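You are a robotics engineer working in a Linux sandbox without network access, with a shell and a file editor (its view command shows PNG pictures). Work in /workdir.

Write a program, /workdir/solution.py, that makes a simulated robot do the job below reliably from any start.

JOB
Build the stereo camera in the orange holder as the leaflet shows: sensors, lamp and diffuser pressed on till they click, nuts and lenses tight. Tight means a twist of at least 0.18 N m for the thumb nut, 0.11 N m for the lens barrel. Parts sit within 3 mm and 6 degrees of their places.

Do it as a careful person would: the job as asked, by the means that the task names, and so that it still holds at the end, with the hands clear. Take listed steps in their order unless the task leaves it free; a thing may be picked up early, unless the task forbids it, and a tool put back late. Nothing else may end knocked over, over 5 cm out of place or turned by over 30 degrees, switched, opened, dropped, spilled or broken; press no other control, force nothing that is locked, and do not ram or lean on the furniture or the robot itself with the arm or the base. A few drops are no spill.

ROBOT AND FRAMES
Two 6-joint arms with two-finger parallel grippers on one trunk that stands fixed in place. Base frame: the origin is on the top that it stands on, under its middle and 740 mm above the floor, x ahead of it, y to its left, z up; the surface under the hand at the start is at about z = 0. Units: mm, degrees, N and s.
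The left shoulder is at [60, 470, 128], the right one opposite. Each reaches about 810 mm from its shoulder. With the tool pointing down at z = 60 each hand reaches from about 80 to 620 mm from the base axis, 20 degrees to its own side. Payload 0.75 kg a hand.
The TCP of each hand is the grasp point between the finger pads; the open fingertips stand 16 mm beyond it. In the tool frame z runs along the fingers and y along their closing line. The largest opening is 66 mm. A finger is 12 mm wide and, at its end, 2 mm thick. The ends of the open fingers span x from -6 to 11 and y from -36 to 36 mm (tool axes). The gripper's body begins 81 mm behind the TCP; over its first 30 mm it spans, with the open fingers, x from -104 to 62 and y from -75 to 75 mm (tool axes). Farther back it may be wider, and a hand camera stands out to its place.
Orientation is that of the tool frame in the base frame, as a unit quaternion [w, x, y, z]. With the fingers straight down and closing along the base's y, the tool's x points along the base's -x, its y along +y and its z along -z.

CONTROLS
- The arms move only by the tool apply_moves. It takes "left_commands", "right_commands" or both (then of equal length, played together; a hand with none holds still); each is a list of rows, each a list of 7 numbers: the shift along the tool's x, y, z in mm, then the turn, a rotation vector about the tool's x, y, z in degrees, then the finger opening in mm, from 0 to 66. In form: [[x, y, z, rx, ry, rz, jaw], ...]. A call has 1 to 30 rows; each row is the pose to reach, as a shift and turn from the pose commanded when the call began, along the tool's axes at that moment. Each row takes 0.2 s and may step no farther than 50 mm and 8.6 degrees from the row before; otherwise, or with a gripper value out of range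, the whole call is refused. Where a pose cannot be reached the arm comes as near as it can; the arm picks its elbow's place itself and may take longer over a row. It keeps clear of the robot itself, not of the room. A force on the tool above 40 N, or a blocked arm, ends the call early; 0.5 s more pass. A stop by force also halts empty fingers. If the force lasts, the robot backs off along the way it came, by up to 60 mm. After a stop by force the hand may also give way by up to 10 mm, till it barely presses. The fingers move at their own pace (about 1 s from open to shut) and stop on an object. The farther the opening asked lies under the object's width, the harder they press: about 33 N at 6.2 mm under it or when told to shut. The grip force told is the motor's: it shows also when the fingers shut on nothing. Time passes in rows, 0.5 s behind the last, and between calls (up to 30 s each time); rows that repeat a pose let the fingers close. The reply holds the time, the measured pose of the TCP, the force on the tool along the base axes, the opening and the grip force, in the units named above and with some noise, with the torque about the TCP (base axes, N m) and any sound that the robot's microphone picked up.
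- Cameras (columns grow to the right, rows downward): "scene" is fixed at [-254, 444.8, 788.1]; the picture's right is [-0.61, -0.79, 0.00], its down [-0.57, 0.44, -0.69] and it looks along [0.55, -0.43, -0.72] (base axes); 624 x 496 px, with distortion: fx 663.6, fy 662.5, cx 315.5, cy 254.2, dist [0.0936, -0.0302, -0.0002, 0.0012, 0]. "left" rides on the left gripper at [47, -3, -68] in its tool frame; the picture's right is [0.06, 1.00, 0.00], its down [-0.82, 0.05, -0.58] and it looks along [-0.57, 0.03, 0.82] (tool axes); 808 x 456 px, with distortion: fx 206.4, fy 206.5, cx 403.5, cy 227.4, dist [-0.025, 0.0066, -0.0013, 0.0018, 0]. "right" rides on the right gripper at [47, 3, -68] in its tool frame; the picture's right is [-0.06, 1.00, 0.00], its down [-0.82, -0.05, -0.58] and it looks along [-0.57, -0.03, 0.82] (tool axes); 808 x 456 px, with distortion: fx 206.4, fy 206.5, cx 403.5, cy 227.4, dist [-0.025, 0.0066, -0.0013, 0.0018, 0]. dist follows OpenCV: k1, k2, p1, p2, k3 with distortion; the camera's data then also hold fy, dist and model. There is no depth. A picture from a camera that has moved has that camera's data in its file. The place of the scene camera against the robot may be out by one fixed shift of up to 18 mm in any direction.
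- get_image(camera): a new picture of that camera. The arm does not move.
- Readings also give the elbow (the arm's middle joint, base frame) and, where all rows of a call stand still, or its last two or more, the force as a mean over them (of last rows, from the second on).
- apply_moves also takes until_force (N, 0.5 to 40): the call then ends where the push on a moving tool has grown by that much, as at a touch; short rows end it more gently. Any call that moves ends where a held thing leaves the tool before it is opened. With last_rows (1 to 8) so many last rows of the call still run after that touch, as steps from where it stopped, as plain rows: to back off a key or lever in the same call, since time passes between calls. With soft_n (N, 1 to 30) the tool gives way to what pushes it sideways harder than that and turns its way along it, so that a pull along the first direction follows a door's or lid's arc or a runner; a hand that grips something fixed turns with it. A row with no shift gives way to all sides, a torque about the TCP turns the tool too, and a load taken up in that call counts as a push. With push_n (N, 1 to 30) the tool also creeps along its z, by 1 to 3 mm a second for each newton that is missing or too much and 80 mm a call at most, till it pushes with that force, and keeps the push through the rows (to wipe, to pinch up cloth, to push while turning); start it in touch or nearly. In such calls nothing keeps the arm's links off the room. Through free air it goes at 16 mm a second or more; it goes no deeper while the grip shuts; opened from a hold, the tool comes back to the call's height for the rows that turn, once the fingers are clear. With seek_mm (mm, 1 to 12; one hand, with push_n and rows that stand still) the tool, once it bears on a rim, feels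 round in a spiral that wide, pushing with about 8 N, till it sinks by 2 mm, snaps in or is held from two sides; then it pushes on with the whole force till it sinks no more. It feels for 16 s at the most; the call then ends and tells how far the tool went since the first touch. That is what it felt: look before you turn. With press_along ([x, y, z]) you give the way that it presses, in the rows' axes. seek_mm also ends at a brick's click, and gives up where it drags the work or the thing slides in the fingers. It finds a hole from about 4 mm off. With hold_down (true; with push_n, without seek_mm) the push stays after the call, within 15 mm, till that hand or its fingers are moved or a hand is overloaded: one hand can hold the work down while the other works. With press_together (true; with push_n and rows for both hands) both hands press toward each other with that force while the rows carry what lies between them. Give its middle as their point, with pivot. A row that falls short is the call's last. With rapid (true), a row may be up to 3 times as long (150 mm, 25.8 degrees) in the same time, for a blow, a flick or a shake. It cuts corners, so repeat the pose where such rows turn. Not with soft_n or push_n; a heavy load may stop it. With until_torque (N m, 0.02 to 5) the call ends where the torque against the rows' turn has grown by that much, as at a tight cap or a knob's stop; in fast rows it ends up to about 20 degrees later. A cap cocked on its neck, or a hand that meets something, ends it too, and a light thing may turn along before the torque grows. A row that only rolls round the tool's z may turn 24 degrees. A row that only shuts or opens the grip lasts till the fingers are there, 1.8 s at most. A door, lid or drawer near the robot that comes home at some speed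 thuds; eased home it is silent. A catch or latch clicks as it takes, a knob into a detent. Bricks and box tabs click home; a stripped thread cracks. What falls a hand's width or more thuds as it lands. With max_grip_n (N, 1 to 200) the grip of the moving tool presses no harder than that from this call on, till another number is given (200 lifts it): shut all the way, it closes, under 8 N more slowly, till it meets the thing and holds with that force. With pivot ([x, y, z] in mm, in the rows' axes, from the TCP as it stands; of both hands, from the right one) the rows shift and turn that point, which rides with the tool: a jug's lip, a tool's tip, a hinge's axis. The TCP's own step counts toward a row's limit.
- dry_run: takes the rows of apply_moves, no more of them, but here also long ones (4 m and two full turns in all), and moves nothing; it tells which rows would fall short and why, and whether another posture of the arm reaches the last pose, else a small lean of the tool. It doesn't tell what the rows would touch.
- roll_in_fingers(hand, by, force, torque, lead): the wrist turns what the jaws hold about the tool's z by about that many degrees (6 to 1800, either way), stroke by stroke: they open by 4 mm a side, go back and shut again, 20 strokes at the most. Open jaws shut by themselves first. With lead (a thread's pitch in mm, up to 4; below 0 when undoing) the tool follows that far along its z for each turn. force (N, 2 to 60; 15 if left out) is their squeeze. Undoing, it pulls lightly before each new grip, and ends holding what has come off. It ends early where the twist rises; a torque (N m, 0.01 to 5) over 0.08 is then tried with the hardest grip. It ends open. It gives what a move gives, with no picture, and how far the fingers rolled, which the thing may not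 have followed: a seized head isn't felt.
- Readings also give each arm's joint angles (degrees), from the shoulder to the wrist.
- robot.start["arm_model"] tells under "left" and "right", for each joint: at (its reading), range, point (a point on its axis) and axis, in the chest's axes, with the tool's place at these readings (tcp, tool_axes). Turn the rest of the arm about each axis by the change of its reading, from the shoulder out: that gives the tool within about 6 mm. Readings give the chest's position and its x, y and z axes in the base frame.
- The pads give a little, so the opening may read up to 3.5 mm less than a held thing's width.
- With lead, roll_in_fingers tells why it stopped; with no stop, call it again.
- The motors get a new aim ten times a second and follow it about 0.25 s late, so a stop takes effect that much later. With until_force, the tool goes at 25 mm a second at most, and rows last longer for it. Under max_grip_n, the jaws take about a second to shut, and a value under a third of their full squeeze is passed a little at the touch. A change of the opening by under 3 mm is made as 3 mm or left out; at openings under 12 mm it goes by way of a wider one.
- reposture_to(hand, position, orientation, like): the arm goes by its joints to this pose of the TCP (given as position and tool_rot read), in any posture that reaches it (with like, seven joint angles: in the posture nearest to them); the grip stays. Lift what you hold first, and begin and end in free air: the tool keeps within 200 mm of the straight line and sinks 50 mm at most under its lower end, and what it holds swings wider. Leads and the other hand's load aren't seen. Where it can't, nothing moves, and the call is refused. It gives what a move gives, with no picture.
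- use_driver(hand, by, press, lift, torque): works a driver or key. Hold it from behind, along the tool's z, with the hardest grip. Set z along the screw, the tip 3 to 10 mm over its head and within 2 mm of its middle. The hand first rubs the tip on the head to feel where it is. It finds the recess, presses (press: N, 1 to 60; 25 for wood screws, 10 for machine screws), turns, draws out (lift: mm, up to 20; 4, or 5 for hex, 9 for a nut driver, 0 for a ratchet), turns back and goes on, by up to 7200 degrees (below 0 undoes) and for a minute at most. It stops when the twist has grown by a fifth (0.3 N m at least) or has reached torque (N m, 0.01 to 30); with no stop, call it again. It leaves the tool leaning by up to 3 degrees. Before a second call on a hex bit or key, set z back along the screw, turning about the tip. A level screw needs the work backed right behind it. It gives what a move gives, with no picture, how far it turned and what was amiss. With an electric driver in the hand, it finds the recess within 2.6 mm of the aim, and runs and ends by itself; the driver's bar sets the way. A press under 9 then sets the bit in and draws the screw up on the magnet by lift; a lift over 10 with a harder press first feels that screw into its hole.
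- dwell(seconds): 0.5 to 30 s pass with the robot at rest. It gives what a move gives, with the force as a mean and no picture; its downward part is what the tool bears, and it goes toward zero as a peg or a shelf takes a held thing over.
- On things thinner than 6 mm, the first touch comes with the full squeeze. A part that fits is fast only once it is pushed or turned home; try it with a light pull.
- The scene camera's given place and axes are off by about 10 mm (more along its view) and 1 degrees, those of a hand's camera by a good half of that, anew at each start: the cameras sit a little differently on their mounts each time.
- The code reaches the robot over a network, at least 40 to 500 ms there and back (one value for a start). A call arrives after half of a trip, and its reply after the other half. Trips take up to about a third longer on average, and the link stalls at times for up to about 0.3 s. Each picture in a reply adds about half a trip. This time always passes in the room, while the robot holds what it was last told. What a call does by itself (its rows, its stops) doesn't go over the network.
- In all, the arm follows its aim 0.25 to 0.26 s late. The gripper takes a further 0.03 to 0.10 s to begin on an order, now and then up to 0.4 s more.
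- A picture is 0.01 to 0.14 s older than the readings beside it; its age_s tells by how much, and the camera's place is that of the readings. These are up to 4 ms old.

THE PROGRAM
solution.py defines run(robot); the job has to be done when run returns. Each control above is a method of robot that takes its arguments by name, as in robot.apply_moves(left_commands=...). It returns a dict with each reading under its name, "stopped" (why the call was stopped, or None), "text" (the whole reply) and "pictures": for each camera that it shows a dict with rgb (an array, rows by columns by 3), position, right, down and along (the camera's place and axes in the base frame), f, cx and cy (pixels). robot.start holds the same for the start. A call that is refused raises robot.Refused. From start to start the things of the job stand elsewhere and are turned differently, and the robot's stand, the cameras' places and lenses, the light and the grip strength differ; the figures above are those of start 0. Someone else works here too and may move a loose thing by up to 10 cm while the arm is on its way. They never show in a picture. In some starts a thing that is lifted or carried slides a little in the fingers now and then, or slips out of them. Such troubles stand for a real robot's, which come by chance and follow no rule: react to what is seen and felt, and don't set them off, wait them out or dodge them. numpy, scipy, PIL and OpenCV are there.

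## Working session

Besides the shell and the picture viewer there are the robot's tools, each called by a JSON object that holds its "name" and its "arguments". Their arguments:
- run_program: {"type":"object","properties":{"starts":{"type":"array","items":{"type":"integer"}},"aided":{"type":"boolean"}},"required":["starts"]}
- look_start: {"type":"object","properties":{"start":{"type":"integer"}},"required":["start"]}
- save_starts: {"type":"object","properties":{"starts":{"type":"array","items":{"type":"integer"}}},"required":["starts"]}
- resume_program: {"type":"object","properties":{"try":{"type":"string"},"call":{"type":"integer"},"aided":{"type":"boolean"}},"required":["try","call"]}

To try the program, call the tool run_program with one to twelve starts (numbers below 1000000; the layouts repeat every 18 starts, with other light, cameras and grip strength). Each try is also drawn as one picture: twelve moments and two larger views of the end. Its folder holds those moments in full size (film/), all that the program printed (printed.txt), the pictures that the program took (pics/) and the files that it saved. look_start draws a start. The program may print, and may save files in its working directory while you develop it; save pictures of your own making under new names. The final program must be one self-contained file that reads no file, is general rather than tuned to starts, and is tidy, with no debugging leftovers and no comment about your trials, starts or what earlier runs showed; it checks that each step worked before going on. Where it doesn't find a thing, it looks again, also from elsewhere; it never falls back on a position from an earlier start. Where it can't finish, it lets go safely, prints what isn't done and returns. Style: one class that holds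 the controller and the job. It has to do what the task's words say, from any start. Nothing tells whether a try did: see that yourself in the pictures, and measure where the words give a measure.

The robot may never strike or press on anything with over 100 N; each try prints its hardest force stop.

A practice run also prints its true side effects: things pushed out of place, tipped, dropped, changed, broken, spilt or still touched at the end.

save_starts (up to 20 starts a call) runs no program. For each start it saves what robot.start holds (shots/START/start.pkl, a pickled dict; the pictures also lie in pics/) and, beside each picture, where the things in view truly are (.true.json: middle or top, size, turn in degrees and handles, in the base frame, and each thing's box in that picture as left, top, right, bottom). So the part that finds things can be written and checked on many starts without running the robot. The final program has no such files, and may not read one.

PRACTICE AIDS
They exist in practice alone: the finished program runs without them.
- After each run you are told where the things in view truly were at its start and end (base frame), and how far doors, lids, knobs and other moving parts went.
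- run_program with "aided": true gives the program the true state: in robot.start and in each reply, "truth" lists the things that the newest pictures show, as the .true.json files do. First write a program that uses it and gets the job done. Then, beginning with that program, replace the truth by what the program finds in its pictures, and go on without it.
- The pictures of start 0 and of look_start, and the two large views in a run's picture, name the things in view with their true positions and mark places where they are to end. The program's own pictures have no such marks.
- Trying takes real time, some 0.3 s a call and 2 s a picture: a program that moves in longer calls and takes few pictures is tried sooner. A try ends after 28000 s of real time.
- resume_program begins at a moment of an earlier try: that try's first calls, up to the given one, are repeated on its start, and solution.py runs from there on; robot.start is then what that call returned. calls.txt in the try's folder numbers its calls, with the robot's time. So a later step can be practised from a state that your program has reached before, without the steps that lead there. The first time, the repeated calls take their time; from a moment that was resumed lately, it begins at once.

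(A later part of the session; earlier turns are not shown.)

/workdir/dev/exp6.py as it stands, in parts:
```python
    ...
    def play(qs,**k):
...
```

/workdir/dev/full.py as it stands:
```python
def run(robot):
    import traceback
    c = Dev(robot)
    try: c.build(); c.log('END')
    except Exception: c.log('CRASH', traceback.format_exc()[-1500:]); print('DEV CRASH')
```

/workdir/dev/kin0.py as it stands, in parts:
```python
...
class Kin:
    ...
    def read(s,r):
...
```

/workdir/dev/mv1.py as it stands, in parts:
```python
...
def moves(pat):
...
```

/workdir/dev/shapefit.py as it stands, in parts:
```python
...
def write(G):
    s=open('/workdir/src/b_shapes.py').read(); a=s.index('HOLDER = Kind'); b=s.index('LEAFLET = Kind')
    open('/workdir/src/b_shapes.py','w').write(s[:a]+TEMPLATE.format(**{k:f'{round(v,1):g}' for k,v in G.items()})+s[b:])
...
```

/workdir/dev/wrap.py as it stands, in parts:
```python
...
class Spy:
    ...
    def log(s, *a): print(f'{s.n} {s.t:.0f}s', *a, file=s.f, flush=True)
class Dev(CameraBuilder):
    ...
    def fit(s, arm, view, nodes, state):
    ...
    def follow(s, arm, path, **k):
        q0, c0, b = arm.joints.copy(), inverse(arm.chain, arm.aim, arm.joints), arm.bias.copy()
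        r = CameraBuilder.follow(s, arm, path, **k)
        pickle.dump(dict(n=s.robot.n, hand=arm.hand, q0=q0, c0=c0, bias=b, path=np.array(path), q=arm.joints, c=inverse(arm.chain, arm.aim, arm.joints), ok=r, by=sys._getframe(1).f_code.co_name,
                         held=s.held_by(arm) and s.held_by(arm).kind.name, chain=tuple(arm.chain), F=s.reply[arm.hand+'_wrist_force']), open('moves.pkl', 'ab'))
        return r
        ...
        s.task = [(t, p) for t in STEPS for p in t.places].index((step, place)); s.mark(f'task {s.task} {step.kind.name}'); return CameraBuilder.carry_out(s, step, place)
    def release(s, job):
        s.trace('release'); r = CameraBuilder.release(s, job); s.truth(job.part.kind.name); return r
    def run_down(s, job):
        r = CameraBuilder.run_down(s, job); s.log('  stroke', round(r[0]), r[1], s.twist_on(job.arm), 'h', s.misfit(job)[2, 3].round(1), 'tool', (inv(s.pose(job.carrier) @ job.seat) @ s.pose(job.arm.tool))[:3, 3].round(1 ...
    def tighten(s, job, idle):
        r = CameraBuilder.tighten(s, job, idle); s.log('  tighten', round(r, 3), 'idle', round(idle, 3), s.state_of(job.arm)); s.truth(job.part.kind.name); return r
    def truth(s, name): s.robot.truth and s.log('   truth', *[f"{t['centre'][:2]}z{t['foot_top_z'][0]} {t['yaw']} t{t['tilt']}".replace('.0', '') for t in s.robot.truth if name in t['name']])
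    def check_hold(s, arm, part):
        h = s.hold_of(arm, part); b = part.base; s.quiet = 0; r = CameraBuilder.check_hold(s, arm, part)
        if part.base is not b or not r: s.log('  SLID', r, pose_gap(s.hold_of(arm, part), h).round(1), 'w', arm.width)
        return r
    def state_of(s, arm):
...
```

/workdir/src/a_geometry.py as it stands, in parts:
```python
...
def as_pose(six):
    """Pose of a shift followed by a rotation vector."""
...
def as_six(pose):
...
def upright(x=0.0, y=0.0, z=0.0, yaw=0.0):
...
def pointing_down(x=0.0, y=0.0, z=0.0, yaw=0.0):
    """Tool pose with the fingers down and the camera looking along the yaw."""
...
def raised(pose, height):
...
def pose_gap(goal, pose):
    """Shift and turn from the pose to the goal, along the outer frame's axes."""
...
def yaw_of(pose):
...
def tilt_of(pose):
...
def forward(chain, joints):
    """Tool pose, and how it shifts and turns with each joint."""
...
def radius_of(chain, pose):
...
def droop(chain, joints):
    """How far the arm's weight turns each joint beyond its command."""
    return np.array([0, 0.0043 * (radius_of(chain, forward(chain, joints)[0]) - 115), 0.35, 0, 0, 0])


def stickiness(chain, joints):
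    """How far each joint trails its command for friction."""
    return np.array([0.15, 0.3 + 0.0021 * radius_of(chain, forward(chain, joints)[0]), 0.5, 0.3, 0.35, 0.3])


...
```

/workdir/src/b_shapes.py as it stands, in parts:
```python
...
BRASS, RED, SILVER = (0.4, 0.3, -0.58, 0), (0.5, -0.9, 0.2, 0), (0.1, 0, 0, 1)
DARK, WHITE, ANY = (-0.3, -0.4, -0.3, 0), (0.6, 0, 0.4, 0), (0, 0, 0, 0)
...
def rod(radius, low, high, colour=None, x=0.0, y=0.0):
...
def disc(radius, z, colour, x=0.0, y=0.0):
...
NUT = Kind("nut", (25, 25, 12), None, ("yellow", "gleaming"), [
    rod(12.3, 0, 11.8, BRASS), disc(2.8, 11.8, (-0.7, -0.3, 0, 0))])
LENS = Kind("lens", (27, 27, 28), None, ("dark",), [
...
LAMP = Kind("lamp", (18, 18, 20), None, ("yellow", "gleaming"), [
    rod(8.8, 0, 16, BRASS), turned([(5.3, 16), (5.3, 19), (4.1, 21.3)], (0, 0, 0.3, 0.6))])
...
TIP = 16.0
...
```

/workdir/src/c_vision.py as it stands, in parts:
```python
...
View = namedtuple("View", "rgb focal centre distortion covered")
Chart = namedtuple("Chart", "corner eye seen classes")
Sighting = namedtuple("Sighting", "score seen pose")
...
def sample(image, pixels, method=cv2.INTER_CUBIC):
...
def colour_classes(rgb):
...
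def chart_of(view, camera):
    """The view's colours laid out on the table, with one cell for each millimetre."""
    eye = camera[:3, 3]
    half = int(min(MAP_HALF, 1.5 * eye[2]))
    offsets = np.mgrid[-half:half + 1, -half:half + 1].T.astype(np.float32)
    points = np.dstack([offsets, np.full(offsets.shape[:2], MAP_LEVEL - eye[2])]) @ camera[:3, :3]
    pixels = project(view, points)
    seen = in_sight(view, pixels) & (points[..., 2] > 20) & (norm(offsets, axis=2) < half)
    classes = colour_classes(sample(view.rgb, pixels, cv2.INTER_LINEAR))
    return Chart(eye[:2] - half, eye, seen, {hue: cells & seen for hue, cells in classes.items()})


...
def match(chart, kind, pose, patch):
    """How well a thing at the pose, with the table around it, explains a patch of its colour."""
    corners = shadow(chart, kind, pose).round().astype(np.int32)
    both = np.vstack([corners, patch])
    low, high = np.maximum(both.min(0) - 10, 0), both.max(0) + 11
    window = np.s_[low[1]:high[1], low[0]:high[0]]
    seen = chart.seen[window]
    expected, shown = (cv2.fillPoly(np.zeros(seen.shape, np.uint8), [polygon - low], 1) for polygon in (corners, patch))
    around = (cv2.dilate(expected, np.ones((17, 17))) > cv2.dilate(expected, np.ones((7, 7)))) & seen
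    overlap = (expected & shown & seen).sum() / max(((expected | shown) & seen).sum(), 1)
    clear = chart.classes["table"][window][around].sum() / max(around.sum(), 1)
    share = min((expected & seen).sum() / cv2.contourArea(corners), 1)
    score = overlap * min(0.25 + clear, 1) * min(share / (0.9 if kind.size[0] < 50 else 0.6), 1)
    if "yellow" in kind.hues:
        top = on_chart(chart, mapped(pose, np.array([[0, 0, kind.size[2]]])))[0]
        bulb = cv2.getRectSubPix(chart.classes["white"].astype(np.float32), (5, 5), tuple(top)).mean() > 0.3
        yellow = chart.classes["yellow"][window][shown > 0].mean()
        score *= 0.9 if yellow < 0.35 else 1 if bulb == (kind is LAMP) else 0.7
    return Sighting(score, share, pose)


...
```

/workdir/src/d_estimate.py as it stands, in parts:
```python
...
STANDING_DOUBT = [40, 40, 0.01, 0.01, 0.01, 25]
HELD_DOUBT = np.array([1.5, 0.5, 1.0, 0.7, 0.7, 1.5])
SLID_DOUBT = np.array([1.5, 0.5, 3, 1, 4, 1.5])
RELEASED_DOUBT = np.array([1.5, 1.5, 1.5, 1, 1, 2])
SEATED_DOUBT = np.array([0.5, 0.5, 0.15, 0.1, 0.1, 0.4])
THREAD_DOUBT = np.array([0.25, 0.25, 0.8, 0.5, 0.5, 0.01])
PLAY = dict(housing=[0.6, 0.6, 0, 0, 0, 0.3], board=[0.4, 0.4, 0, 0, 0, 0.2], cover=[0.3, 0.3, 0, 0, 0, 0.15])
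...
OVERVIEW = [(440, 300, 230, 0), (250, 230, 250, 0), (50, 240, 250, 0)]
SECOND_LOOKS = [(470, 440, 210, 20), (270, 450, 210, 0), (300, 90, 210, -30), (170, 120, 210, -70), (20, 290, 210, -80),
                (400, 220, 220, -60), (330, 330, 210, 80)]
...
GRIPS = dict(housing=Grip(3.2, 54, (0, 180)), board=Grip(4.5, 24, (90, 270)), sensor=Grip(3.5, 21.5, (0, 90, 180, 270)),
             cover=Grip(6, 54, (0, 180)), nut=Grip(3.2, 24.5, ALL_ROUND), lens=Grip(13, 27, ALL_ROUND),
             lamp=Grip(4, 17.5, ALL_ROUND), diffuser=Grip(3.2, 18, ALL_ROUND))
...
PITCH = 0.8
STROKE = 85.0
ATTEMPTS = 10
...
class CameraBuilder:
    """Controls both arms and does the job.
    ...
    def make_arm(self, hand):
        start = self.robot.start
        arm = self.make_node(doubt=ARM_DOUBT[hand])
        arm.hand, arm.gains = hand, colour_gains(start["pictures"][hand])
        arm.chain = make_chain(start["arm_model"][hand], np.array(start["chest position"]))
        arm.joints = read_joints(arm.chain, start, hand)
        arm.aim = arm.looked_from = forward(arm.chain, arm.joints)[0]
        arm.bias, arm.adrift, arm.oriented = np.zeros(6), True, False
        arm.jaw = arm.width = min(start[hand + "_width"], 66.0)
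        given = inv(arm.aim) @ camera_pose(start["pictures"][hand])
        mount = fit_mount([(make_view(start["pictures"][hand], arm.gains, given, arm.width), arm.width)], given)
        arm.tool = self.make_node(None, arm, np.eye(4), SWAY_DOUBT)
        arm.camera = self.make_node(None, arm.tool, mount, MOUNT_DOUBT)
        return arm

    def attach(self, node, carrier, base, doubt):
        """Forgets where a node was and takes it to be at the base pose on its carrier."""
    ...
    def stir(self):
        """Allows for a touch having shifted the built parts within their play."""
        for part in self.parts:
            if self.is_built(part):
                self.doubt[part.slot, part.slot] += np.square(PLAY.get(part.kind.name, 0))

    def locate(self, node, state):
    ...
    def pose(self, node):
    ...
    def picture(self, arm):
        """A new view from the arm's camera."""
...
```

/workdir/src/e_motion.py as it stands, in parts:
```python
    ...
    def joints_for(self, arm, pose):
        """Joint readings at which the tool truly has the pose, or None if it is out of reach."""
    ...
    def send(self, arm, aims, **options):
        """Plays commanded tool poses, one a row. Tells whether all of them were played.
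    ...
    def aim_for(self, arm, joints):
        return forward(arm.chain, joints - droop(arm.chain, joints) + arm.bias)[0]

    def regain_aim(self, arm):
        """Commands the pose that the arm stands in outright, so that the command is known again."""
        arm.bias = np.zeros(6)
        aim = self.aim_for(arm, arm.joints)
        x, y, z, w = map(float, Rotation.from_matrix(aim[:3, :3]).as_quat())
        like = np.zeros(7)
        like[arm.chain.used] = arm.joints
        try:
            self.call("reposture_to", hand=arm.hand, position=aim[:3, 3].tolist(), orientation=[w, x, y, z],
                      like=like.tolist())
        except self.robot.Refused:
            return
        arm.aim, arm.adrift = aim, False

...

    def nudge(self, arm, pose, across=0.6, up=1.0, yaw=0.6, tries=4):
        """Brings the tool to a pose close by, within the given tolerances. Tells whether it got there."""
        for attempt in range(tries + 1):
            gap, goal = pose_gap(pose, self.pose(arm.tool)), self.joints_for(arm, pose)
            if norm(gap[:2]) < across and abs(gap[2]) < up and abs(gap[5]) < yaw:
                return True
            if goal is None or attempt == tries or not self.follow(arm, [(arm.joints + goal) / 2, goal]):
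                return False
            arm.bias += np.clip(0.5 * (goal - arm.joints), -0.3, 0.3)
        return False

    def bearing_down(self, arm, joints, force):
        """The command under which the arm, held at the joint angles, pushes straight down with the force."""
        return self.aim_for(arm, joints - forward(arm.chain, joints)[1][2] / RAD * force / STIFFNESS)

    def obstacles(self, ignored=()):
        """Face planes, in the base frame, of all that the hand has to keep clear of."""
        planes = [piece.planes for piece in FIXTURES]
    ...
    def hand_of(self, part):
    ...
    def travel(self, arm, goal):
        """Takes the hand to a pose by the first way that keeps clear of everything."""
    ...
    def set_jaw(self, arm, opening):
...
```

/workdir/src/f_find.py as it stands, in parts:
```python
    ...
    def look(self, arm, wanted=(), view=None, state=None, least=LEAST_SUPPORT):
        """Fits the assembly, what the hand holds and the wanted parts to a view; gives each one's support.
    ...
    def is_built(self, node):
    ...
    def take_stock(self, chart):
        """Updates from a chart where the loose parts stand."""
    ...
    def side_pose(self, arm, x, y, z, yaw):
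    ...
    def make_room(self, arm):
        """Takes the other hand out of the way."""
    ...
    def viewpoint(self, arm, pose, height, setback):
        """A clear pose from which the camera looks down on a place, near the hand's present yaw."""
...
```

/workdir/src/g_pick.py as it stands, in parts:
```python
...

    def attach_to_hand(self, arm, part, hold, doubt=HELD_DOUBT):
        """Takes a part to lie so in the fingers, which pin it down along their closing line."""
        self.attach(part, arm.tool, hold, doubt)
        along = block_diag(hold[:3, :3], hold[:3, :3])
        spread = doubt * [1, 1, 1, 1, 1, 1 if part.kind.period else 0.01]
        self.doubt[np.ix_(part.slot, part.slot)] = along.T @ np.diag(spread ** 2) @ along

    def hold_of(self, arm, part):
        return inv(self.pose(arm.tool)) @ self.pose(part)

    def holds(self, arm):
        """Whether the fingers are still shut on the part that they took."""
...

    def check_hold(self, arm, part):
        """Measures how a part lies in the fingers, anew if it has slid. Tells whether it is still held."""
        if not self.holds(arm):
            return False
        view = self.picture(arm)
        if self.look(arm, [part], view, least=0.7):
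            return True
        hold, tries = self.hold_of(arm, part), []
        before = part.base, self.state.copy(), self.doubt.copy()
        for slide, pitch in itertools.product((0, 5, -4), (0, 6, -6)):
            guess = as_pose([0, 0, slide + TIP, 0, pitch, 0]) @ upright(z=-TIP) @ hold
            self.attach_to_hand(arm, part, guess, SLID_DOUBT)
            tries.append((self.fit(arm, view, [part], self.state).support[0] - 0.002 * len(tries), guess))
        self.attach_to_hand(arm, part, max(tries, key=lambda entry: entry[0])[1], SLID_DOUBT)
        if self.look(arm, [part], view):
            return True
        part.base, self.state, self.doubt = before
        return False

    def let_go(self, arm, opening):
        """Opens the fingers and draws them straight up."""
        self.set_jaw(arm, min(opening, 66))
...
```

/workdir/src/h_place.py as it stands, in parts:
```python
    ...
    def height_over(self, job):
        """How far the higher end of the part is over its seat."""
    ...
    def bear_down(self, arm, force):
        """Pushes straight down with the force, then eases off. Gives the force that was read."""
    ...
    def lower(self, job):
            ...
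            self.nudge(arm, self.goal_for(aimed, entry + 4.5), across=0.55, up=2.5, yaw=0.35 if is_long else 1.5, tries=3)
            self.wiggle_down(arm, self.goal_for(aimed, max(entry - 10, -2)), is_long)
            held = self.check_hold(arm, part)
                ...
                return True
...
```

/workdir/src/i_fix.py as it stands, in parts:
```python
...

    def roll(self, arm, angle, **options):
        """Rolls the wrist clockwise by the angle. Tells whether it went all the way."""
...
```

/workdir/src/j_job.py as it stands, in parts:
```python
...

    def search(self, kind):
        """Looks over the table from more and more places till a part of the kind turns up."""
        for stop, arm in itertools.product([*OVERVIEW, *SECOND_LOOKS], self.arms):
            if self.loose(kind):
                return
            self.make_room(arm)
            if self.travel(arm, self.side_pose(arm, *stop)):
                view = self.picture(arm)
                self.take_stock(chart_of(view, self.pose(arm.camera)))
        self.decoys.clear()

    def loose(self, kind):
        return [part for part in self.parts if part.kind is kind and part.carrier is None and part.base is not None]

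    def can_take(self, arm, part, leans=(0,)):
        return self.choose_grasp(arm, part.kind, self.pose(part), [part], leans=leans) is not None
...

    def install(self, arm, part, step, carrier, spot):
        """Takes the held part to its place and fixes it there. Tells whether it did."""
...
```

View /workdir/v/a.png

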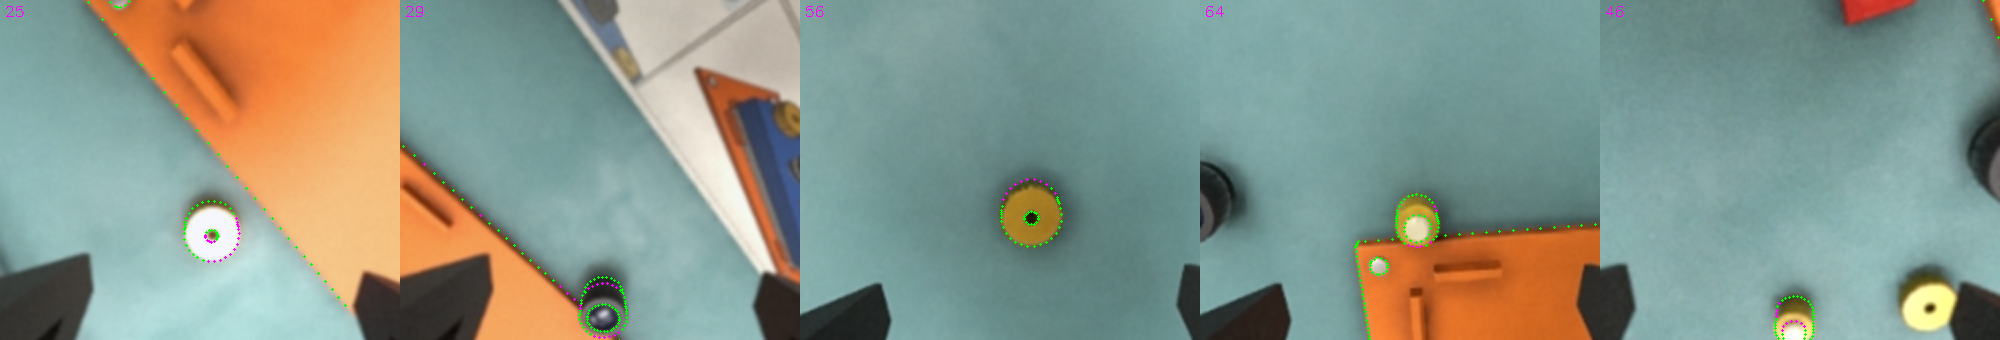

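```bash
cd /workdir/dev; cat > mv3.py <<'EOF'
from mv1 import *
import collections
M=[m for m in moves('025*') if m['ok']]
G=collections.defaultdict(list)
for m in M:
    w=np.diff(m['path'],axis=0,prepend=[m['q0']]); m['s']=np.sign(w[-1])*(np.abs(w).sum(0)>.08); m['e']=m['q']-m['path'][-1]-m['bias']; m['J']=forward(m['chain'],m['q'])[1]; m['r']=radius_of(m['chain'],forward(m['chain'],m['q'])[0]); G[m['run'],m['hand']].append(m)
def ev(g1,g2,base,tag):
    E=collections.defaultdict(list)
    for ms in G.values():
        d=np.zeros(6); f=np.zeros(6)
        for m in ms:
            s=m['s']; r=(m['r']-450)/100; p=base*(np.array([0,-.1-.055*r,-.04-.09*r,0,.05+.04*r,0])+s*np.array([0,.17+.07*r,.08+.05*r,0,.12,0]))
            e=m['e']-(p+d+f*s)*(s!=0); c=m['J']@e; E[m['by'],m['r']>480].append([norm(c[:2]),abs(c[2])])
            d+=np.clip(g1*e,-.25,.25)*(s!=0); f+=np.clip(g2*e*s,-.25,.25)
    print(tag,g1,g2,base,' '.join(f'{k[0]}{int(k[1])}:{np.sqrt(np.mean(np.square(v),0)).round(2)}' for k,v in sorted(E.items())))
ev(0,0,0,''); ev(0,0,1,'')
for g1,g2 in ((.1,.1),(.2,.2),(.3,.1),(.1,.3),(.3,.3),(0,.2),(.2,0)): ev(g1,g2,1,'')
EOF
python3 mv3.py
```

```text
 0 0 0 glide0:[0.77 1.06] glide1:[0.93 4.24] run0:[0.81 0.94] run1:[0.9  3.27] travel0:[1.16 1.05] travel1:[1.13 3.58]
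 0 0 1 glide0:[0.77 0.61] glide1:[0.97 3.11] run0:[0.79 0.67] run1:[0.87 2.33] travel0:[1.11 0.91] travel1:[1.13 3.01]
 0.1 0.1 1 glide0:[0.97 0.94] glide1:[0.93 3.52] run0:[0.93 0.71] run1:[0.86 2.58] travel0:[1.13 0.89] travel1:[1.26 2.93]
 0.2 0.2 1 glide0:[1.08 0.97] glide1:[1.   3.71] run0:[1.04 0.81] run1:[0.93 2.84] travel0:[1.19 0.92] travel1:[1.45 3.02]
 0.3 0.1 1 glide0:[1.12 0.91] glide1:[1.05 3.28] run0:[1.   0.78] run1:[0.93 2.74] travel0:[1.2  0.95] travel1:[1.37 2.99]
 0.1 0.3 1 glide0:[0.98 1.06] glide1:[1.   3.99] run0:[1.   0.78] run1:[0.93 2.79] travel0:[1.19 0.92] travel1:[1.49 3.03]
 0.3 0.3 1 glide0:[1.12 1.02] glide1:[1.16 3.8 ] run0:[1.12 0.87] run1:[1.01 3.06] travel0:[1.28 0.98] travel1:[1.69 3.12]
 0 0.2 1 glide0:[0.88 1.15] glide1:[0.89 3.66] run0:[0.88 0.74] run1:[0.92 2.65] travel0:[1.13 0.91] travel1:[1.27 3.01]
 0.2 0 1 glide0:[1.12 0.85] glide1:[1.03 3.16] run0:[0.9  0.75] run1:[0.89 2.49] travel0:[1.17 0.97] travel1:[1.22 3.04]
```

```bash
cd /workdir/dev; cat > mv4.py <<'EOF'
from mv1 import *
M=[m for m in moves('025*') if m['ok']]
A=[];B=[];R=[]
for m in M:
    w=np.diff(m['path'],axis=0,prepend=[m['q0']]); s=np.sign(w[-1])*(np.abs(w).sum(0)>.08); e=m['q']-m['path'][-1]-m['bias']; J=forward(m['chain'],m['q'])[1]; r=radius_of(m['chain'],forward(m['chain'],m['q'])[0]); u=(r-450)/100
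    cols=[]
    for j,fs in ((1,(1,u,s[1],s[1]*u)),(2,(1,s[2])),(4,(1,s[4])),(0,(s[0],))):
        cols+=[J[:5,j]*f*abs(s[j])*[1,1,.6,2,2] for f in fs]
    A.append(np.array(cols).T); B.append((J@e)[:5]*[1,1,.6,2,2]); R.append(r)
A=np.array(A);B=np.array(B);R=np.array(R); x=np.linalg.lstsq(A.reshape(-1,A.shape[2]),B.ravel(),rcond=None)[0]; print(x)
for lo,hi in ((0,380),(380,480),(480,540),(540,700)):
    k=(R>=lo)&(R<hi); print(lo,k.sum(),B[k].std(0)/[1,1,.6,2,2],(B-A@x)[k].std(0)/[1,1,.6,2,2])
EOF
python3 mv4.py
```

```text
[-0.13 -0.09  0.15  0.01 -0.01  0.06  0.01  0.1   0.01]
0 230 [0.66 0.68 0.95 0.18 0.17] [0.67 0.61 0.73 0.13 0.14]
380 51 [0.77 1.07 1.13 0.19 0.21] [0.76 1.   0.76 0.14 0.15]
480 6 [0.41 0.71 1.67 0.27 0.18] [0.38 0.63 1.22 0.19 0.14]
540 135 [0.68 0.65 2.88 0.29 0.16] [0.68 0.64 2.55 0.19 0.13]
```

```bash
cd /workdir; python3 - <<'EOF'
def sub(f,*pairs):
    s=open('src/'+f).read()
    for a,b in zip(pairs[::2],pairs[1::2]):
        assert s.count(a)==1,(f,a,s.count(a))
        s=s.replace(a,b)
    open('src/'+f,'w').write(s)
open('dev/edit.py','w').write('''def sub(f,*pairs):
    s=open('/workdir/'+(f if '/' in f else 'src/'+f)).read()
    for a,b in zip(pairs[::2],pairs[1::2]):
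        assert s.count(a)==1,(f,a,s.count(a))
        s=s.replace(a,b)
    open('/workdir/'+(f if '/' in f else 'src/'+f),'w').write(s)
def cut(f,a,b,new):
    s=open('/workdir/'+(f if '/' in f else 'src/'+f)).read(); i=s.index(a); j=s.index(b,i+1) if b else len(s)
    open('/workdir/'+(f if '/' in f else 'src/'+f),'w').write(s[:i]+new+s[j:])
''')
import sys; sys.path.insert(0,'dev'); from edit import *
sub('a_geometry.py',"0.0043 * (radius_of(chain, forward(chain, joints)[0]) - 115)","0.0034 * (radius_of(chain, forward(chain, joints)[0]) - 65)",
 "[0.15, 0.3 + 0.0021 * radius_of(chain, forward(chain, joints)[0]), 0.5, 0.3, 0.35, 0.3]","[0.14, 0.2 + 0.002 * radius_of(chain, forward(chain, joints)[0]), 0.44, 0.25, 0.25, 0.25]")
sub('b_shapes.py',"rod(12.3, 0, 11.8, BRASS), disc(2.8, 11.8,","rod(12.2, 0, 11.8, ANY), disc(12.3, 11.8, BRASS), disc(2.8, 11.8,")
sub('c_vision.py','"corner eye seen classes"','"corner eye seen rgb classes"',
'''    classes = colour_classes(sample(view.rgb, pixels, cv2.INTER_LINEAR))
    return Chart(eye[:2] - half, eye, seen, {hue: cells & seen for hue, cells in classes.items()})''',
'''    rgb = sample(view.rgb, pixels, cv2.INTER_LINEAR)
    return Chart(eye[:2] - half, eye, seen, rgb, {hue: cells & seen for hue, cells in colour_classes(rgb).items()})''',
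'''        bulb = cv2.getRectSubPix(chart.classes["white"].astype(np.float32), (5, 5), tuple(top)).mean() > 0.3
        yellow = chart.classes["yellow"][window][shown > 0].mean()
        score *= 0.9 if yellow < 0.35 else 1 if bulb == (kind is LAMP) else 0.7
''','''        paler = cv2.getRectSubPix(chart.rgb, (4, 4), tuple(top))[..., 2].mean() - np.median(chart.rgb[window][shown > 0, 2])
        score *= 1 if (paler > 20) == (kind is LAMP) else 0.7
''')
sub('d_estimate.py',"arm.bias, arm.adrift, arm.oriented = np.zeros(6), True, False","arm.adrift, arm.oriented = True, False",
'''        """Allows for a touch having shifted the built parts within their play."""
        for part in self.parts:
            if self.is_built(part):
                self.doubt[part.slot, part.slot] += np.square(PLAY.get(part.kind.name, 0))
''','''        """Allows for a touch having shifted the built parts within their play, and a held one in the fingers."""
        for part in self.parts:
            if self.is_built(part):
                self.doubt[part.slot, part.slot] += np.square(PLAY.get(part.kind.name, 0))
            elif self.hand_of(part):
                self.loosen_hold(part, PUSHED_DOUBT)
''',"SLID_DOUBT = ","PUSHED_DOUBT = np.array([0.3, 0.05, 1.2, 0.2, 1.2, 0.1])\nSLID_DOUBT = ","STROKE = 85.0","STROKE = 150.0")
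sub('e_motion.py',"joints - droop(arm.chain, joints) + arm.bias)","joints - droop(arm.chain, joints))","        arm.bias = np.zeros(6)\n","")
cut('e_motion.py',"    def nudge","    def bearing_down",'''    def nudge(self, arm, pose, across=0.6, up=1.0, yaw=0.6, tries=4):
        """Brings the tool to a pose close by, within the given tolerances. Tells whether it got there.

        A joint that has stayed short of its goal is sent that much beyond it.
        """
        goal, beyond = self.joints_for(arm, pose), np.zeros(6)
        for attempt in range(tries + 1):
            gap, start = pose_gap(pose, self.pose(arm.tool)), arm.joints
            if norm(gap[:2]) < across and abs(gap[2]) < up and abs(gap[5]) < yaw:
                return True
            if goal is None or attempt == tries or not self.follow(arm, [(start + goal) / 2, goal + beyond]):
                return False
            short = goal - arm.joints
            beyond = np.where(short * (goal - start) > 0, beyond + np.clip(0.7 * short, -0.3, 0.3), 0)
        return False

''')
cut('g_pick.py',"    def attach_to_hand","    def hold_of",'''    def attach_to_hand(self, arm, part, hold, doubt=HELD_DOUBT):
        self.attach(part, arm.tool, hold, np.full(6, 0.01))
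        self.loosen_hold(part, doubt)

    def loosen_hold(self, part, doubt):
        """Adds to the doubt about a held part, along the tool's axes."""
        along = block_diag(part.base[:3, :3], part.base[:3, :3])
        spread = doubt * [1, 1, 1, 1, 1, bool(part.kind.period)]
        self.doubt[np.ix_(part.slot, part.slot)] += along.T @ np.diag(spread ** 2) @ along

''')
cut('g_pick.py',"    def check_hold","    def let_go",'''    def check_hold(self, arm, part):
        """Measures how a part lies in the fingers, anew if it has slid. Tells whether it is still held."""
        if not self.holds(arm):
            return False
        view = self.picture(arm)
        if self.look(arm, [part], view, least=0.7):
            return True
        hold = self.hold_of(arm, part)
        tries = [(part.support + 0.05, hold, HELD_DOUBT)]
        for slide, pitch in itertools.product((0, 5, -4), (0, 7, -7)):
            guess = as_pose([0, 0, slide + TIP, 0, pitch, 0]) @ upright(z=-TIP) @ hold
            self.attach_to_hand(arm, part, guess, SLID_DOUBT)
            tries.append((self.fit(arm, view, [part], self.state).support[0] - 0.003 * len(tries), guess, SLID_DOUBT))
        support, guess, doubt = max(tries, key=lambda entry: entry[0])
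        self.attach_to_hand(arm, part, *((guess, doubt) if support > 0.45 else (hold, HELD_DOUBT)))
        self.look(arm, [part], view, least=0.4)
        return True

''')
sub('h_place.py',"max(entry - 10, -2)","max(entry - 10, job.step.catch - 2.5)")
cut('i_fix.py',"    def roll",None,'''    def roll(self, arm, angle, pace=22, **options):
        """Rolls the wrist clockwise by the angle. Tells whether it went all the way."""
        count = int(abs(angle) / pace) + 1
        return self.send(arm, [arm.aim @ upright(yaw=angle * k / count) for k in range(1, count + 1)], **options)

    def room_to_roll(self, arm):
        """How far the wrist is from the end of a clockwise stroke."""
        return STROKE + arm.joints[5] * arm.chain.axes[5, 2]

    def grip_anew(self, job, room, looking):
        """Opens, rolls back till there is the room to roll, and grips a part on its thread in line with it."""
        arm, part, grip = job.arm, job.part, GRIPS[job.part.kind.name]
        self.set_jaw(arm, grip.width + 10)
        if arm.adrift:
            self.regain_aim(arm)
        self.roll(arm, min(self.room_to_roll(arm) - room, 0))
        if looking:
            self.stir()
            self.doubt[part.slot[2], part.slot[2]] += 0.6 ** 2
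            self.look(arm)
        axis = self.pose(job.carrier) @ job.seat
        rise = np.clip(self.misfit(job)[2, 3], 0, job.step.entry)
        grasp = axis @ pointing_down(0, 0, rise + grip.tips + TIP, yaw_of(inv(axis) @ self.pose(arm.tool)))
        self.nudge(arm, grasp, across=1.3, up=2.0, yaw=5, tries=3)
        self.set_jaw(arm, 0)
        return abs(arm.width - grip.width) < 3.5

    def run_down(self, job):
        """One stroke. Gives the angle turned and whether the part still turned freely."""
        room = self.room_to_roll(job.arm)
        free = self.roll(job.arm, room, until_torque=0.1)
        angle = room - self.room_to_roll(job.arm)
        job.part.base = raised(job.part.base, -min(PITCH * angle / 360, max(self.misfit(job)[2, 3], 0)))
        return angle, free

    def tighten(self, job):
        """Twists a part slowly till it withstands more than is asked, and a little on. Tells whether it did."""
        tight = not self.roll(job.arm, 36, pace=2.5, until_torque=1.1 * job.step.twist)
        if tight:
            self.roll(job.arm, 10, pace=3)
        return tight

    def screw(self, job):
        """Turns a part that sits on its thread down, stroke by stroke. Tells whether it ends tight."""
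        arm, step = job.arm, job.step
        self.attach(job.part, job.carrier, raised(job.seat, step.catch), THREAD_DOUBT)
        needed, turned, free = 360 * step.catch / PITCH, 0.0, True
        for stroke in range(int(needed / STROKE) + 8):
            if stroke and not self.grip_anew(job, 2 * STROKE if free else 60, looking=stroke % 3 == 1 or not free):
                return False
            high = self.misfit(job)[2, 3] > 0.6 * step.catch
            if free:
                if stroke == 0 or high and turned > 0.6 * needed:
                    self.bear_down(arm, 3)
                angle, free = self.run_down(job)
                turned += angle
            elif high and turned < 0.7 * needed:
                self.roll(arm, -90)
                free = True
            elif self.tighten(job):
                return True
            else:
                free = turned < 0.9 * needed
        return False
''')
cut('dev/wrap.py',"    def run_down","    def truth",'''    def run_down(s, job):
        s.log('  from tool', (inv(s.pose(job.carrier) @ job.seat) @ s.pose(job.arm.tool))[:3, 3].round(1), s.state_of(job.arm))
        r = CameraBuilder.run_down(s, job); s.log('  stroke', round(r[0]), r[1], s.twist_on(job.arm), 'h', s.misfit(job)[2, 3].round(1), 'tool', (inv(s.pose(job.carrier) @ job.seat) @ s.pose(job.arm.tool))[:3, 3].round(1), s.state_of(job.arm)); return r
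    def twist_on(s, arm): return s.reply[arm.hand + '_ft_torque'][2]
    def tighten(s, job):
        s.truth(job.part.kind.name); a = s.room_to_roll(job.arm); h = s.misfit(job)[2, 3].round(1); t = (inv(s.pose(job.carrier) @ job.seat) @ s.pose(job.arm.tool))[:3, 3].round(1)
        r = CameraBuilder.tighten(s, job); s.log('  tighten', r, 'by', round(a - s.room_to_roll(job.arm)), s.twist_on(job.arm), 'h', h, 'tool', t, s.state_of(job.arm)); return r
''')
sub('dev/wrap.py',"arm.joints), arm.bias.copy()","arm.joints), np.zeros(6)")
cut('j_job.py',"    def search","    def loose",'''    def search(self, kind):
        """Looks over the table from more and more places till a part of the kind turns up."""
        missed = next((place for name, place in reversed(self.decoys) if name == kind.name), np.zeros(3))
        for arm in sorted(self.arms, key=lambda arm: norm(arm.chain.points[0] - missed)):
            stops = [self.side_pose(arm, *stop) for stop in OVERVIEW + SECOND_LOOKS]
            for stop in sorted(stops, key=lambda stop: norm(stop[:3, 3] - missed)):
                if self.loose(kind):
                    return
                self.make_room(arm)
                if self.travel(arm, stop):
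                    self.take_stock(chart_of(self.picture(arm), self.pose(arm.camera)))
        if not self.loose(kind):
            self.decoys.clear()

''')
cut('j_job.py',"    def release","    def install",'''    def is_seated(self, job):
        """Whether the last look showed the part in its place."""
        misfit = self.misfit(job)
        return job.part.support > 0.35 and norm(misfit[:2, 3]) < 3 and self.height_over(job) < 3 and tilt_of(misfit) < 6

    def release(self, job):
        """Lets go of a part on its seat. Tells whether it is then seen to stay there."""
        arm, part = job.arm, job.part
        self.attach(part, job.carrier, job.seat @ self.misfit(job), RELEASED_DOUBT)
        self.let_go(arm, GRIPS[part.kind.name].width + 12)
        self.stir()
        self.look(arm)
        for height in (130, 170):
            goal = None if self.is_seated(job) else self.viewpoint(arm, self.pose(part), height, height - 110)
            if goal is not None and self.travel(arm, goal):
                self.attach(part, job.carrier, job.seat, RELEASED_DOUBT)
                self.look(arm)
        if not self.is_seated(job):
            self.attach(part, None, self.pose(part), STANDING_DOUBT)
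            return False
        x, y, *_, yaw = as_six(self.misfit(job))
        self.attach(part, job.carrier, job.seat @ upright(*np.clip([x, y], -1, 1), 0, np.clip(yaw, -3, 3)), SEATED_DOUBT)
        return True

''')
sub('dev/wrap.py',"    def run_down(s, job):","""    def is_seated(s, job):
        r = CameraBuilder.is_seated(s, job); s.log('  seated', r, job.part.kind.name, round(job.part.support, 2), as_six(s.misfit(job)).round(1)); return r
    def run_down(s, job):""")
EOF
grep -n "picture(arm), self.pose" src/*.py; ./build.sh dev/wrap.py dev/full.py
```

```text
src/j_job.py:14:                    self.take_stock(chart_of(self.picture(arm), self.pose(arm.camera)))
```

{"name": "run_program", "arguments": {"starts": [1,43,40,41], "aided": true}}

```text
start 1: the program ran to its end; ended at 886 s after 451 calls; force stops 0; side effects: none; picture: runs/026_start1/film.png
truly, at the start (base frame, mm): camera housing middle [47.0, 264.0, 24.0], turned -12.0 degrees; camera board middle [339.0, 405.0, 8.0], turned -62.0 degrees; camera cover middle [477.0, -189.0, 15.0], turned 112.0 degrees; image sensor middle [510.0, 521.0, 7.0], turned 117.0 degrees; thumb nut middle [275.0, 280.0, 6.0], turned 168.0 degrees; lens barrel middle [259.0, -265.0, 14.0], turned -164.0 degrees; image sensor middle [277.0, 192.0, 7.0], turned -141.0 degrees; thumb nut middle [247.0, 87.0, 6.0], turned -35.0 degrees; lens barrel middle [155.0, 132.0, 14.0], turned -11.0 degrees; fill lamp middle [237.0, -108.0, 11.0], turned -178.0 degrees; lamp diffuser middle [229.0, -26.0, 8.0], turned 26.0 degrees; camera leaflet middle [534.0, 234.0, 133.0], turned -94.0 degrees
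truly, at the end (base frame, mm): camera housing middle [340.0, 130.0, 32.0], turned -90.0 degrees; camera cover middle [339.0, 130.0, 36.0], turned -90.0 degrees; thumb nut middle [340.0, 212.0, 51.0], turned 150.0 degrees; lens barrel middle [339.0, 94.0, 59.0], turned -161.0 degrees; thumb nut middle [340.0, 48.0, 51.0], turned -44.0 degrees; lens barrel middle [339.0, 166.0, 59.0], turned 25.0 degrees; fill lamp middle [339.0, 130.0, 55.0], turned 146.0 degrees; lamp diffuser middle [339.0, 130.0, 69.0], turned 12.0 degrees; camera leaflet middle [534.0, 234.0, 133.0], turned -94.0 degrees
The camera is built.

start 43: the program ran to its end; ended at 1065 s after 493 calls; force stops 0; side effects: none; picture: runs/026_start43/film.png
truly, at the start (base frame, mm): camera housing middle [199.0, 208.0, 24.0], turned -115.0 degrees; camera board middle [358.0, 399.0, 8.0], turned -126.0 degrees; camera cover middle [235.0, -4.0, 15.0], turned 133.0 degrees; image sensor middle [578.0, 352.0, 7.0], turned -36.0 degrees; thumb nut middle [399.0, -46.0, 6.0], turned -96.0 degrees; lens barrel middle [153.0, -223.0, 14.0], turned 83.0 degrees; image sensor middle [512.0, 444.0, 7.0], turned -15.0 degrees; thumb nut middle [321.0, 159.0, 6.0], turned 94.0 degrees; lens barrel middle [450.0, 98.0, 14.0], turned -44.0 degrees; fill lamp middle [436.0, -102.0, 11.0], turned -59.0 degrees; lamp diffuser middle [465.0, -321.0, 8.0], turned -148.0 degrees; camera leaflet middle [628.0, 68.0, 133.0], turned -92.0 degrees
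truly, at the end (base frame, mm): camera housing middle [390.0, 130.0, 32.0], turned -90.0 degrees; camera cover middle [390.0, 130.0, 36.0], turned 90.0 degrees; thumb nut middle [389.0, 48.0, 51.0], turned -83.0 degrees; lens barrel middle [390.0, 94.0, 59.0], turned 70.0 degrees; thumb nut middle [390.0, 212.0, 51.0], turned 75.0 degrees; lens barrel middle [390.0, 166.0, 59.0], turned 0.0 degrees; fill lamp middle [390.0, 130.0, 55.0], turned -91.0 degrees; lamp diffuser middle [390.0, 130.0, 69.0], turned -123.0 degrees
The camera is built.

start 40: the program ran to its end; ended at 1135 s after 543 calls; force stops 0; side effects: none; picture: runs/026_start40/film.png
truly, at the start (base frame, mm): camera housing middle [62.0, 276.0, 24.0], turned 69.0 degrees; camera board middle [333.0, 371.0, 8.0], turned -85.0 degrees; camera cover middle [404.0, -260.0, 15.0], turned 9.0 degrees; image sensor middle [239.0, 282.0, 7.0], turned -179.0 degrees; thumb nut middle [235.0, -301.0, 6.0], turned -45.0 degrees; lens barrel middle [183.0, -131.0, 14.0], turned -49.0 degrees; image sensor middle [400.0, 469.0, 7.0], turned -79.0 degrees; thumb nut middle [127.0, -80.0, 6.0], turned 73.0 degrees; lens barrel middle [175.0, 63.0, 14.0], turned -173.0 degrees; fill lamp middle [413.0, -12.0, 11.0], turned -101.0 degrees; lamp diffuser middle [357.0, -103.0, 8.0], turned 164.0 degrees; camera leaflet middle [543.0, 179.0, 133.0], turned -91.0 degrees
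truly, at the end (base frame, mm): camera housing middle [290.0, 80.0, 32.0], turned 90.0 degrees; camera cover middle [291.0, 79.0, 36.0], turned -90.0 degrees; thumb nut middle [290.0, -2.0, 51.0], turned -43.0 degrees; lens barrel middle [291.0, 43.0, 59.0], turned 9.0 degrees; thumb nut middle [290.0, 162.0, 51.0], turned 75.0 degrees; lens barrel middle [291.0, 115.0, 59.0], turned 160.0 degrees; fill lamp middle [291.0, 79.0, 55.0], turned -130.0 degrees; lamp diffuser middle [291.0, 79.0, 69.0], turned 120.0 degrees; camera leaflet middle [543.0, 179.0, 133.0], turned -91.0 degrees
The camera is built.

start 41: the program ran to its end; ended at 939 s after 440 calls; force stops 0; side effects: none; picture: runs/026_start41/film.png
truly, at the start (base frame, mm): camera housing middle [180.0, 341.0, 24.0], turned -16.0 degrees; camera board middle [381.0, 1.0, 8.0], turned 101.0 degrees; camera cover middle [412.0, -238.0, 15.0], turned -86.0 degrees; image sensor middle [289.0, 192.0, 7.0], turned 72.0 degrees; thumb nut middle [270.0, -108.0, 6.0], turned 8.0 degrees; lens barrel middle [212.0, -400.0, 14.0], turned -58.0 degrees; image sensor middle [152.0, 216.0, 7.0], turned 106.0 degrees; thumb nut middle [329.0, -203.0, 6.0], turned 168.0 degrees; lens barrel middle [338.0, -132.0, 14.0], turned 22.0 degrees; fill lamp middle [252.0, -234.0, 11.0], turned -119.0 degrees; lamp diffuser middle [202.0, -329.0, 8.0], turned -99.0 degrees; camera leaflet middle [536.0, 140.0, 133.0], turned -90.0 degrees
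truly, at the end (base frame, mm): camera housing middle [289.0, 29.0, 32.0], turned -90.0 degrees; camera cover middle [290.0, 29.0, 36.0], turned -90.0 degrees; thumb nut middle [289.0, -53.0, 51.0], turned -24.0 degrees; lens barrel middle [290.0, -7.0, 59.0], turned -5.0 degrees; image sensor middle [290.0, -7.0, 33.0], turned 90.0 degrees; thumb nut middle [289.0, 111.0, 51.0], turned -167.0 degrees; lens barrel middle [290.0, 65.0, 59.0], turned 4.0 degrees; fill lamp middle [290.0, 29.0, 55.0], turned -146.0 degrees; lamp diffuser middle [290.0, 29.0, 69.0], turned -108.0 degrees; camera leaflet middle [536.0, 140.0, 133.0], turned -90.0 degrees
The camera is built.
```

```bash
cd /workdir; cat > dev/brief.sh <<'EOF'
#!/bin/bash
# brief.sh run : key events of each start
for d in /workdir/runs/$1*; do echo "== $(basename $d) $(tail -1 $d/printed.txt | cut -c1-100) $(tail -1 $d/log.txt | cut -c1-30)"; grep -E -A${A:-0} --no-group-separator -e "${2:--> False|SLID|\*|CRASH|tighten False|bring_near|lowered False|seated False}" $d/log.txt | grep -v "'snap'\|torque grew\|twist against" | cut -c1-${W:-150} | head -${N:-30}; done
EOF
dev/brief.sh 026; dev/brief.sh 026 "tighten|stroke.*False"
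```

```text
== 026_start1 The camera is built. 451 886s END
125 254s bring_near  cover [165.3 -15.3   0.   -0.   -0.  -90.4] -> None 
341 664s bring_near  lens [ 181.     0.1    0.    -0.    -0.  -165.2] -> None 
406 795s bring_near  lamp [ 179.8    1.6    0.    -0.    -0.  -150.2] -> None 
441 864s   SLID True [-0.  0. -0.  0.  0. -0.] w 17.1
== 026_start40 The camera is built. 543 1135s END
23 51s   SLID True [ 0.8  0.   1.2 -0.5  9.9  0.2] w 53.6
25 56s   SLID True [ 1.3 -0.1  0.9  1.  14.4 -0.7] w 53.6
27 60s   SLID True [-0.1 -0.1 -0.2  0.1 -0.1  0.2] w 53.6
29 68s   SLID True [-0.3 -0.  -0.7  0.   0.5  0.2] w 53.6
33 72s   SLID True [ 0.1  0.  -0.   0.   0.2 -0. ] w 53.6
123 252s bring_near  cover [179.9 -14.6   0.    0.    0.  -60. ] -> None 
364 750s   SLID True [-1.3 -0.1  0.7 -0.  -3.1  0. ] w 26.2
378 780s   SLID True [-1.3 -0.1  0.2 -0.1 -2.9 -0. ] w 26.2
405 836s   SLID True [-2.8 -0.1 -0.1  0.1 -6.2 -0. ] w 26.0
408 839s    lowered False [ 1.8  2.7  7.3  1.5  5.  -0.3] F[-4. -7. -2.] w26.0 g32.7
408 839s install r lens [ -1.4   0.   32.4 -15.    2.2 164.3] cover [-1.3 -0.2 13.9 -0.1  0.1  0.5] [-36.   0.  23.] gap [-335.1  -44.6  -61.4  -88.4 
479 990s bring_near  lamp [ 181.2   -1.2    0.    -0.    -0.  -135.6] -> None 
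521 1083s bring_near  diffuser [ 182.1   -0.9    0.    -0.    -0.  -150.9] -> None 
== 026_start41 The camera is built. 440 939s END
25 56s   SLID True [ -1.2   0.2  -0.7  -0.1 -14.3  -0.2] w 53.6
27 63s   SLID True [ -0.6  -0.1  -0.3   0.8 -15.8  -1.4] w 53.8
151 317s bring_near  nut [180.6   0.5   0.    0.    0.  120. ] -> None 
300 650s bring_near  lens [179.4   0.7   0.    0.    0.  165. ] -> None 
== 026_start43 The camera is built. 493 1065s END
121 266s   SLID True [-1.2 -0.   1.9  0.1  0.3 -0.1] w 53.3
144 313s   SLID True [ 0.6 -0.1 -2.4 -0.3 -4.6  0. ] w 24.7
146 317s   SLID True [ 0.4  0.   1.  -0.1  3.   0. ] w 24.2
212 466s bring_near  nut [ 179.5    0.3    0.    -0.    -0.  -149.4] -> None 
349 749s bring_near  lens [ 181.8    7.2    0.    -0.    -0.  -164.5] -> None 
426 909s bring_near  lamp [ 180.4    3.1    0.    -0.    -0.  -149.7] -> None 
469 1007s bring_near  diffuser [ 180.5    1.6    0.    -0.    -0.  -119.9] -> None 
481 1038s   SLID True [-1.2 -0.1  2.1 -0.2  2.3  0. ] w 16.6
== 026_start1 The camera is built. 451 886s END
196 401s   stroke 264 False -0.26 h 0.2 tool [ 1.2 -0.4 21.3] F[-1.  2. -0.] w24.5 g24.5
204 410s   tighten True by 11 0.34 h -0.4 tool [-0.4 -0.3 18.8] F[-1.  2. -0.] w24.9 g25.1
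264 530s   stroke 298 False -0.08 h 0.7 tool [-1.  -1.2 22.1] F[ 1. -1. -0.] w24.5 g25.4
272 540s   tighten True by 16 0.24 h -0.5 tool [ 0.   0.9 18.8] F[0. 0. 1.] w25.1 g24.9
312 613s   stroke 131 False -0.19 h 0.0 tool [ 1.1 -1.7 31.1] F[-4.  4.  2.] w26.2 g25.2
320 622s   tighten True by 12 0.19 h -0.1 tool [ 0.2 -0.3 28.9] F[ 2. -1.  2.] w26.8 g24.7
377 740s   stroke 298 False -0.03 h 0.2 tool [-0.2 -0.4 31.1] F[ 1. -3. -0.] w26.2 g25.6
385 750s   tighten True by 14 0.33 h -0.0 tool [ 0.3 -0.3 29. ] F[ 2. -1. -1.] w26.8 g24.6
== 026_start40 The camera is built. 543 1135s END
209 435s   stroke 273 False -0.24 h 0.2 tool [-1.5 -0.7 20.6] F[-1.  1.  1.] w24.4 g32.8
216 443s   tighten True by 14 0.34 h 0.2 tool [ 0.3  0.8 20.8] F[ 4. -4.  3.] w24.6 g32.8
276 579s   stroke 267 False -0.35 h 0.0 tool [ 0.9  0.9 20.6] F[ 0.  3. -1.] w24.4 g33.1
283 587s   tighten True by 11 0.37 h -0.5 tool [ 0.5  0.8 20.9] F[1. 4. 2.] w24.6 g33.6
332 690s   stroke 11 False -0.08 h 0.1 tool [-0.2 -0.4 28.3] F[-2.  2.  3.] w26.9 g33.1
339 698s   tighten True by 15 0.2 h 0.0 tool [ 0.  -0.6 28.7] F[-1.  2. -0.] w26.9 g33.7
450 933s   stroke 297 False -0.23 h 0.5 tool [-0.1 -0.4 30.6] F[-3.  6. -1.] w26.0 g33.1
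457 941s   tighten True by 9 0.38 h 0.0 tool [-0.2  0.1 31. ] F[ 1. -3. -1.] w26.5 g33.1
== 026_start41 The camera is built. 440 939s END
210 453s   stroke 163 False -0.19 h 0.0 tool [ 0.2  0.2 17.7] F[-2.  2. -0.] w24.3 g26.0
217 464s   tighten True by 26 0.36 h -0.2 tool [ 0.1  0.2 17.9] F[-1. -0.  4.] w24.5 g25.9
274 600s   stroke 218 False -0.23 h 0.0 tool [ 0.2  0.5 18.7] F[2. 4. 1.] w24.7 g25.0
281 608s   tighten True by 11 0.22 h 0.1 tool [-0.3 -0.1 19. ] F[2. 4. 2.] w24.7 g26.4
337 733s   stroke 10 False -0.19 h 0.1 tool [-0.1  1.4 29.4] F[ 0. -2.  1.] w26.5 g25.9
344 741s   tighten True by 10 0.32 h 0.0 tool [-0.3  0.7 29.9] F[ 0. -4.  0.] w26.6 g26.0
388 836s   stroke 48 False -0.17 h 0.1 tool [ 0.7 -0.2 31.4] F[-0.  0. -0.] w26.3 g26.0
396 846s   tighten True by 9 0.38 h -0.1 tool [ 0.2 -0.5 29.6] F[4. 5. 4.] w26.3 g25.6
== 026_start43 The camera is built. 493 1065s END
185 411s   stroke 191 False -0.38 h -0.0 tool [ 0.7  1.1 19.8] F[-5.  4.  0.] w24.7 g33.0
192 421s   tighten True by 19 0.45 h -0.4 tool [ 0.4 -0.3 20. ] F[-1. -1.  4.] w24.5 g32.9
268 592s   stroke 160 False -0.41 h 0.3 tool [ 0.5 -1.3 20.4] F[0. 1. 0.] w24.5 g33.2
275 601s   tighten True by 13 0.47 h -0.3 tool [ 0.4 -0.3 20.5] F[ 3. -6.  6.] w24.5 g32.9
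320 693s   stroke 124 False -0.12 h -0.0 tool [ 1.6  1.3 30.7] F[-5.  5.  2.] w26.4 g33.3
327 701s   tighten True by 13 0.2 h 0.2 tool [ 0.4 -0.1 31. ] F[ 1. -0.  0.] w26.9 g33.0
393 844s   stroke 9 False -0.18 h -0.1 tool [ 0.2  1.4 26.5] F[ 4. -3.  1.] w26.2 g32.2
402 856s   tighten True by 9 0.43 h -0.3 tool [ 0.2 -0.5 28.2] F[ 4. -5.  3.] w26.2 g33.1
```

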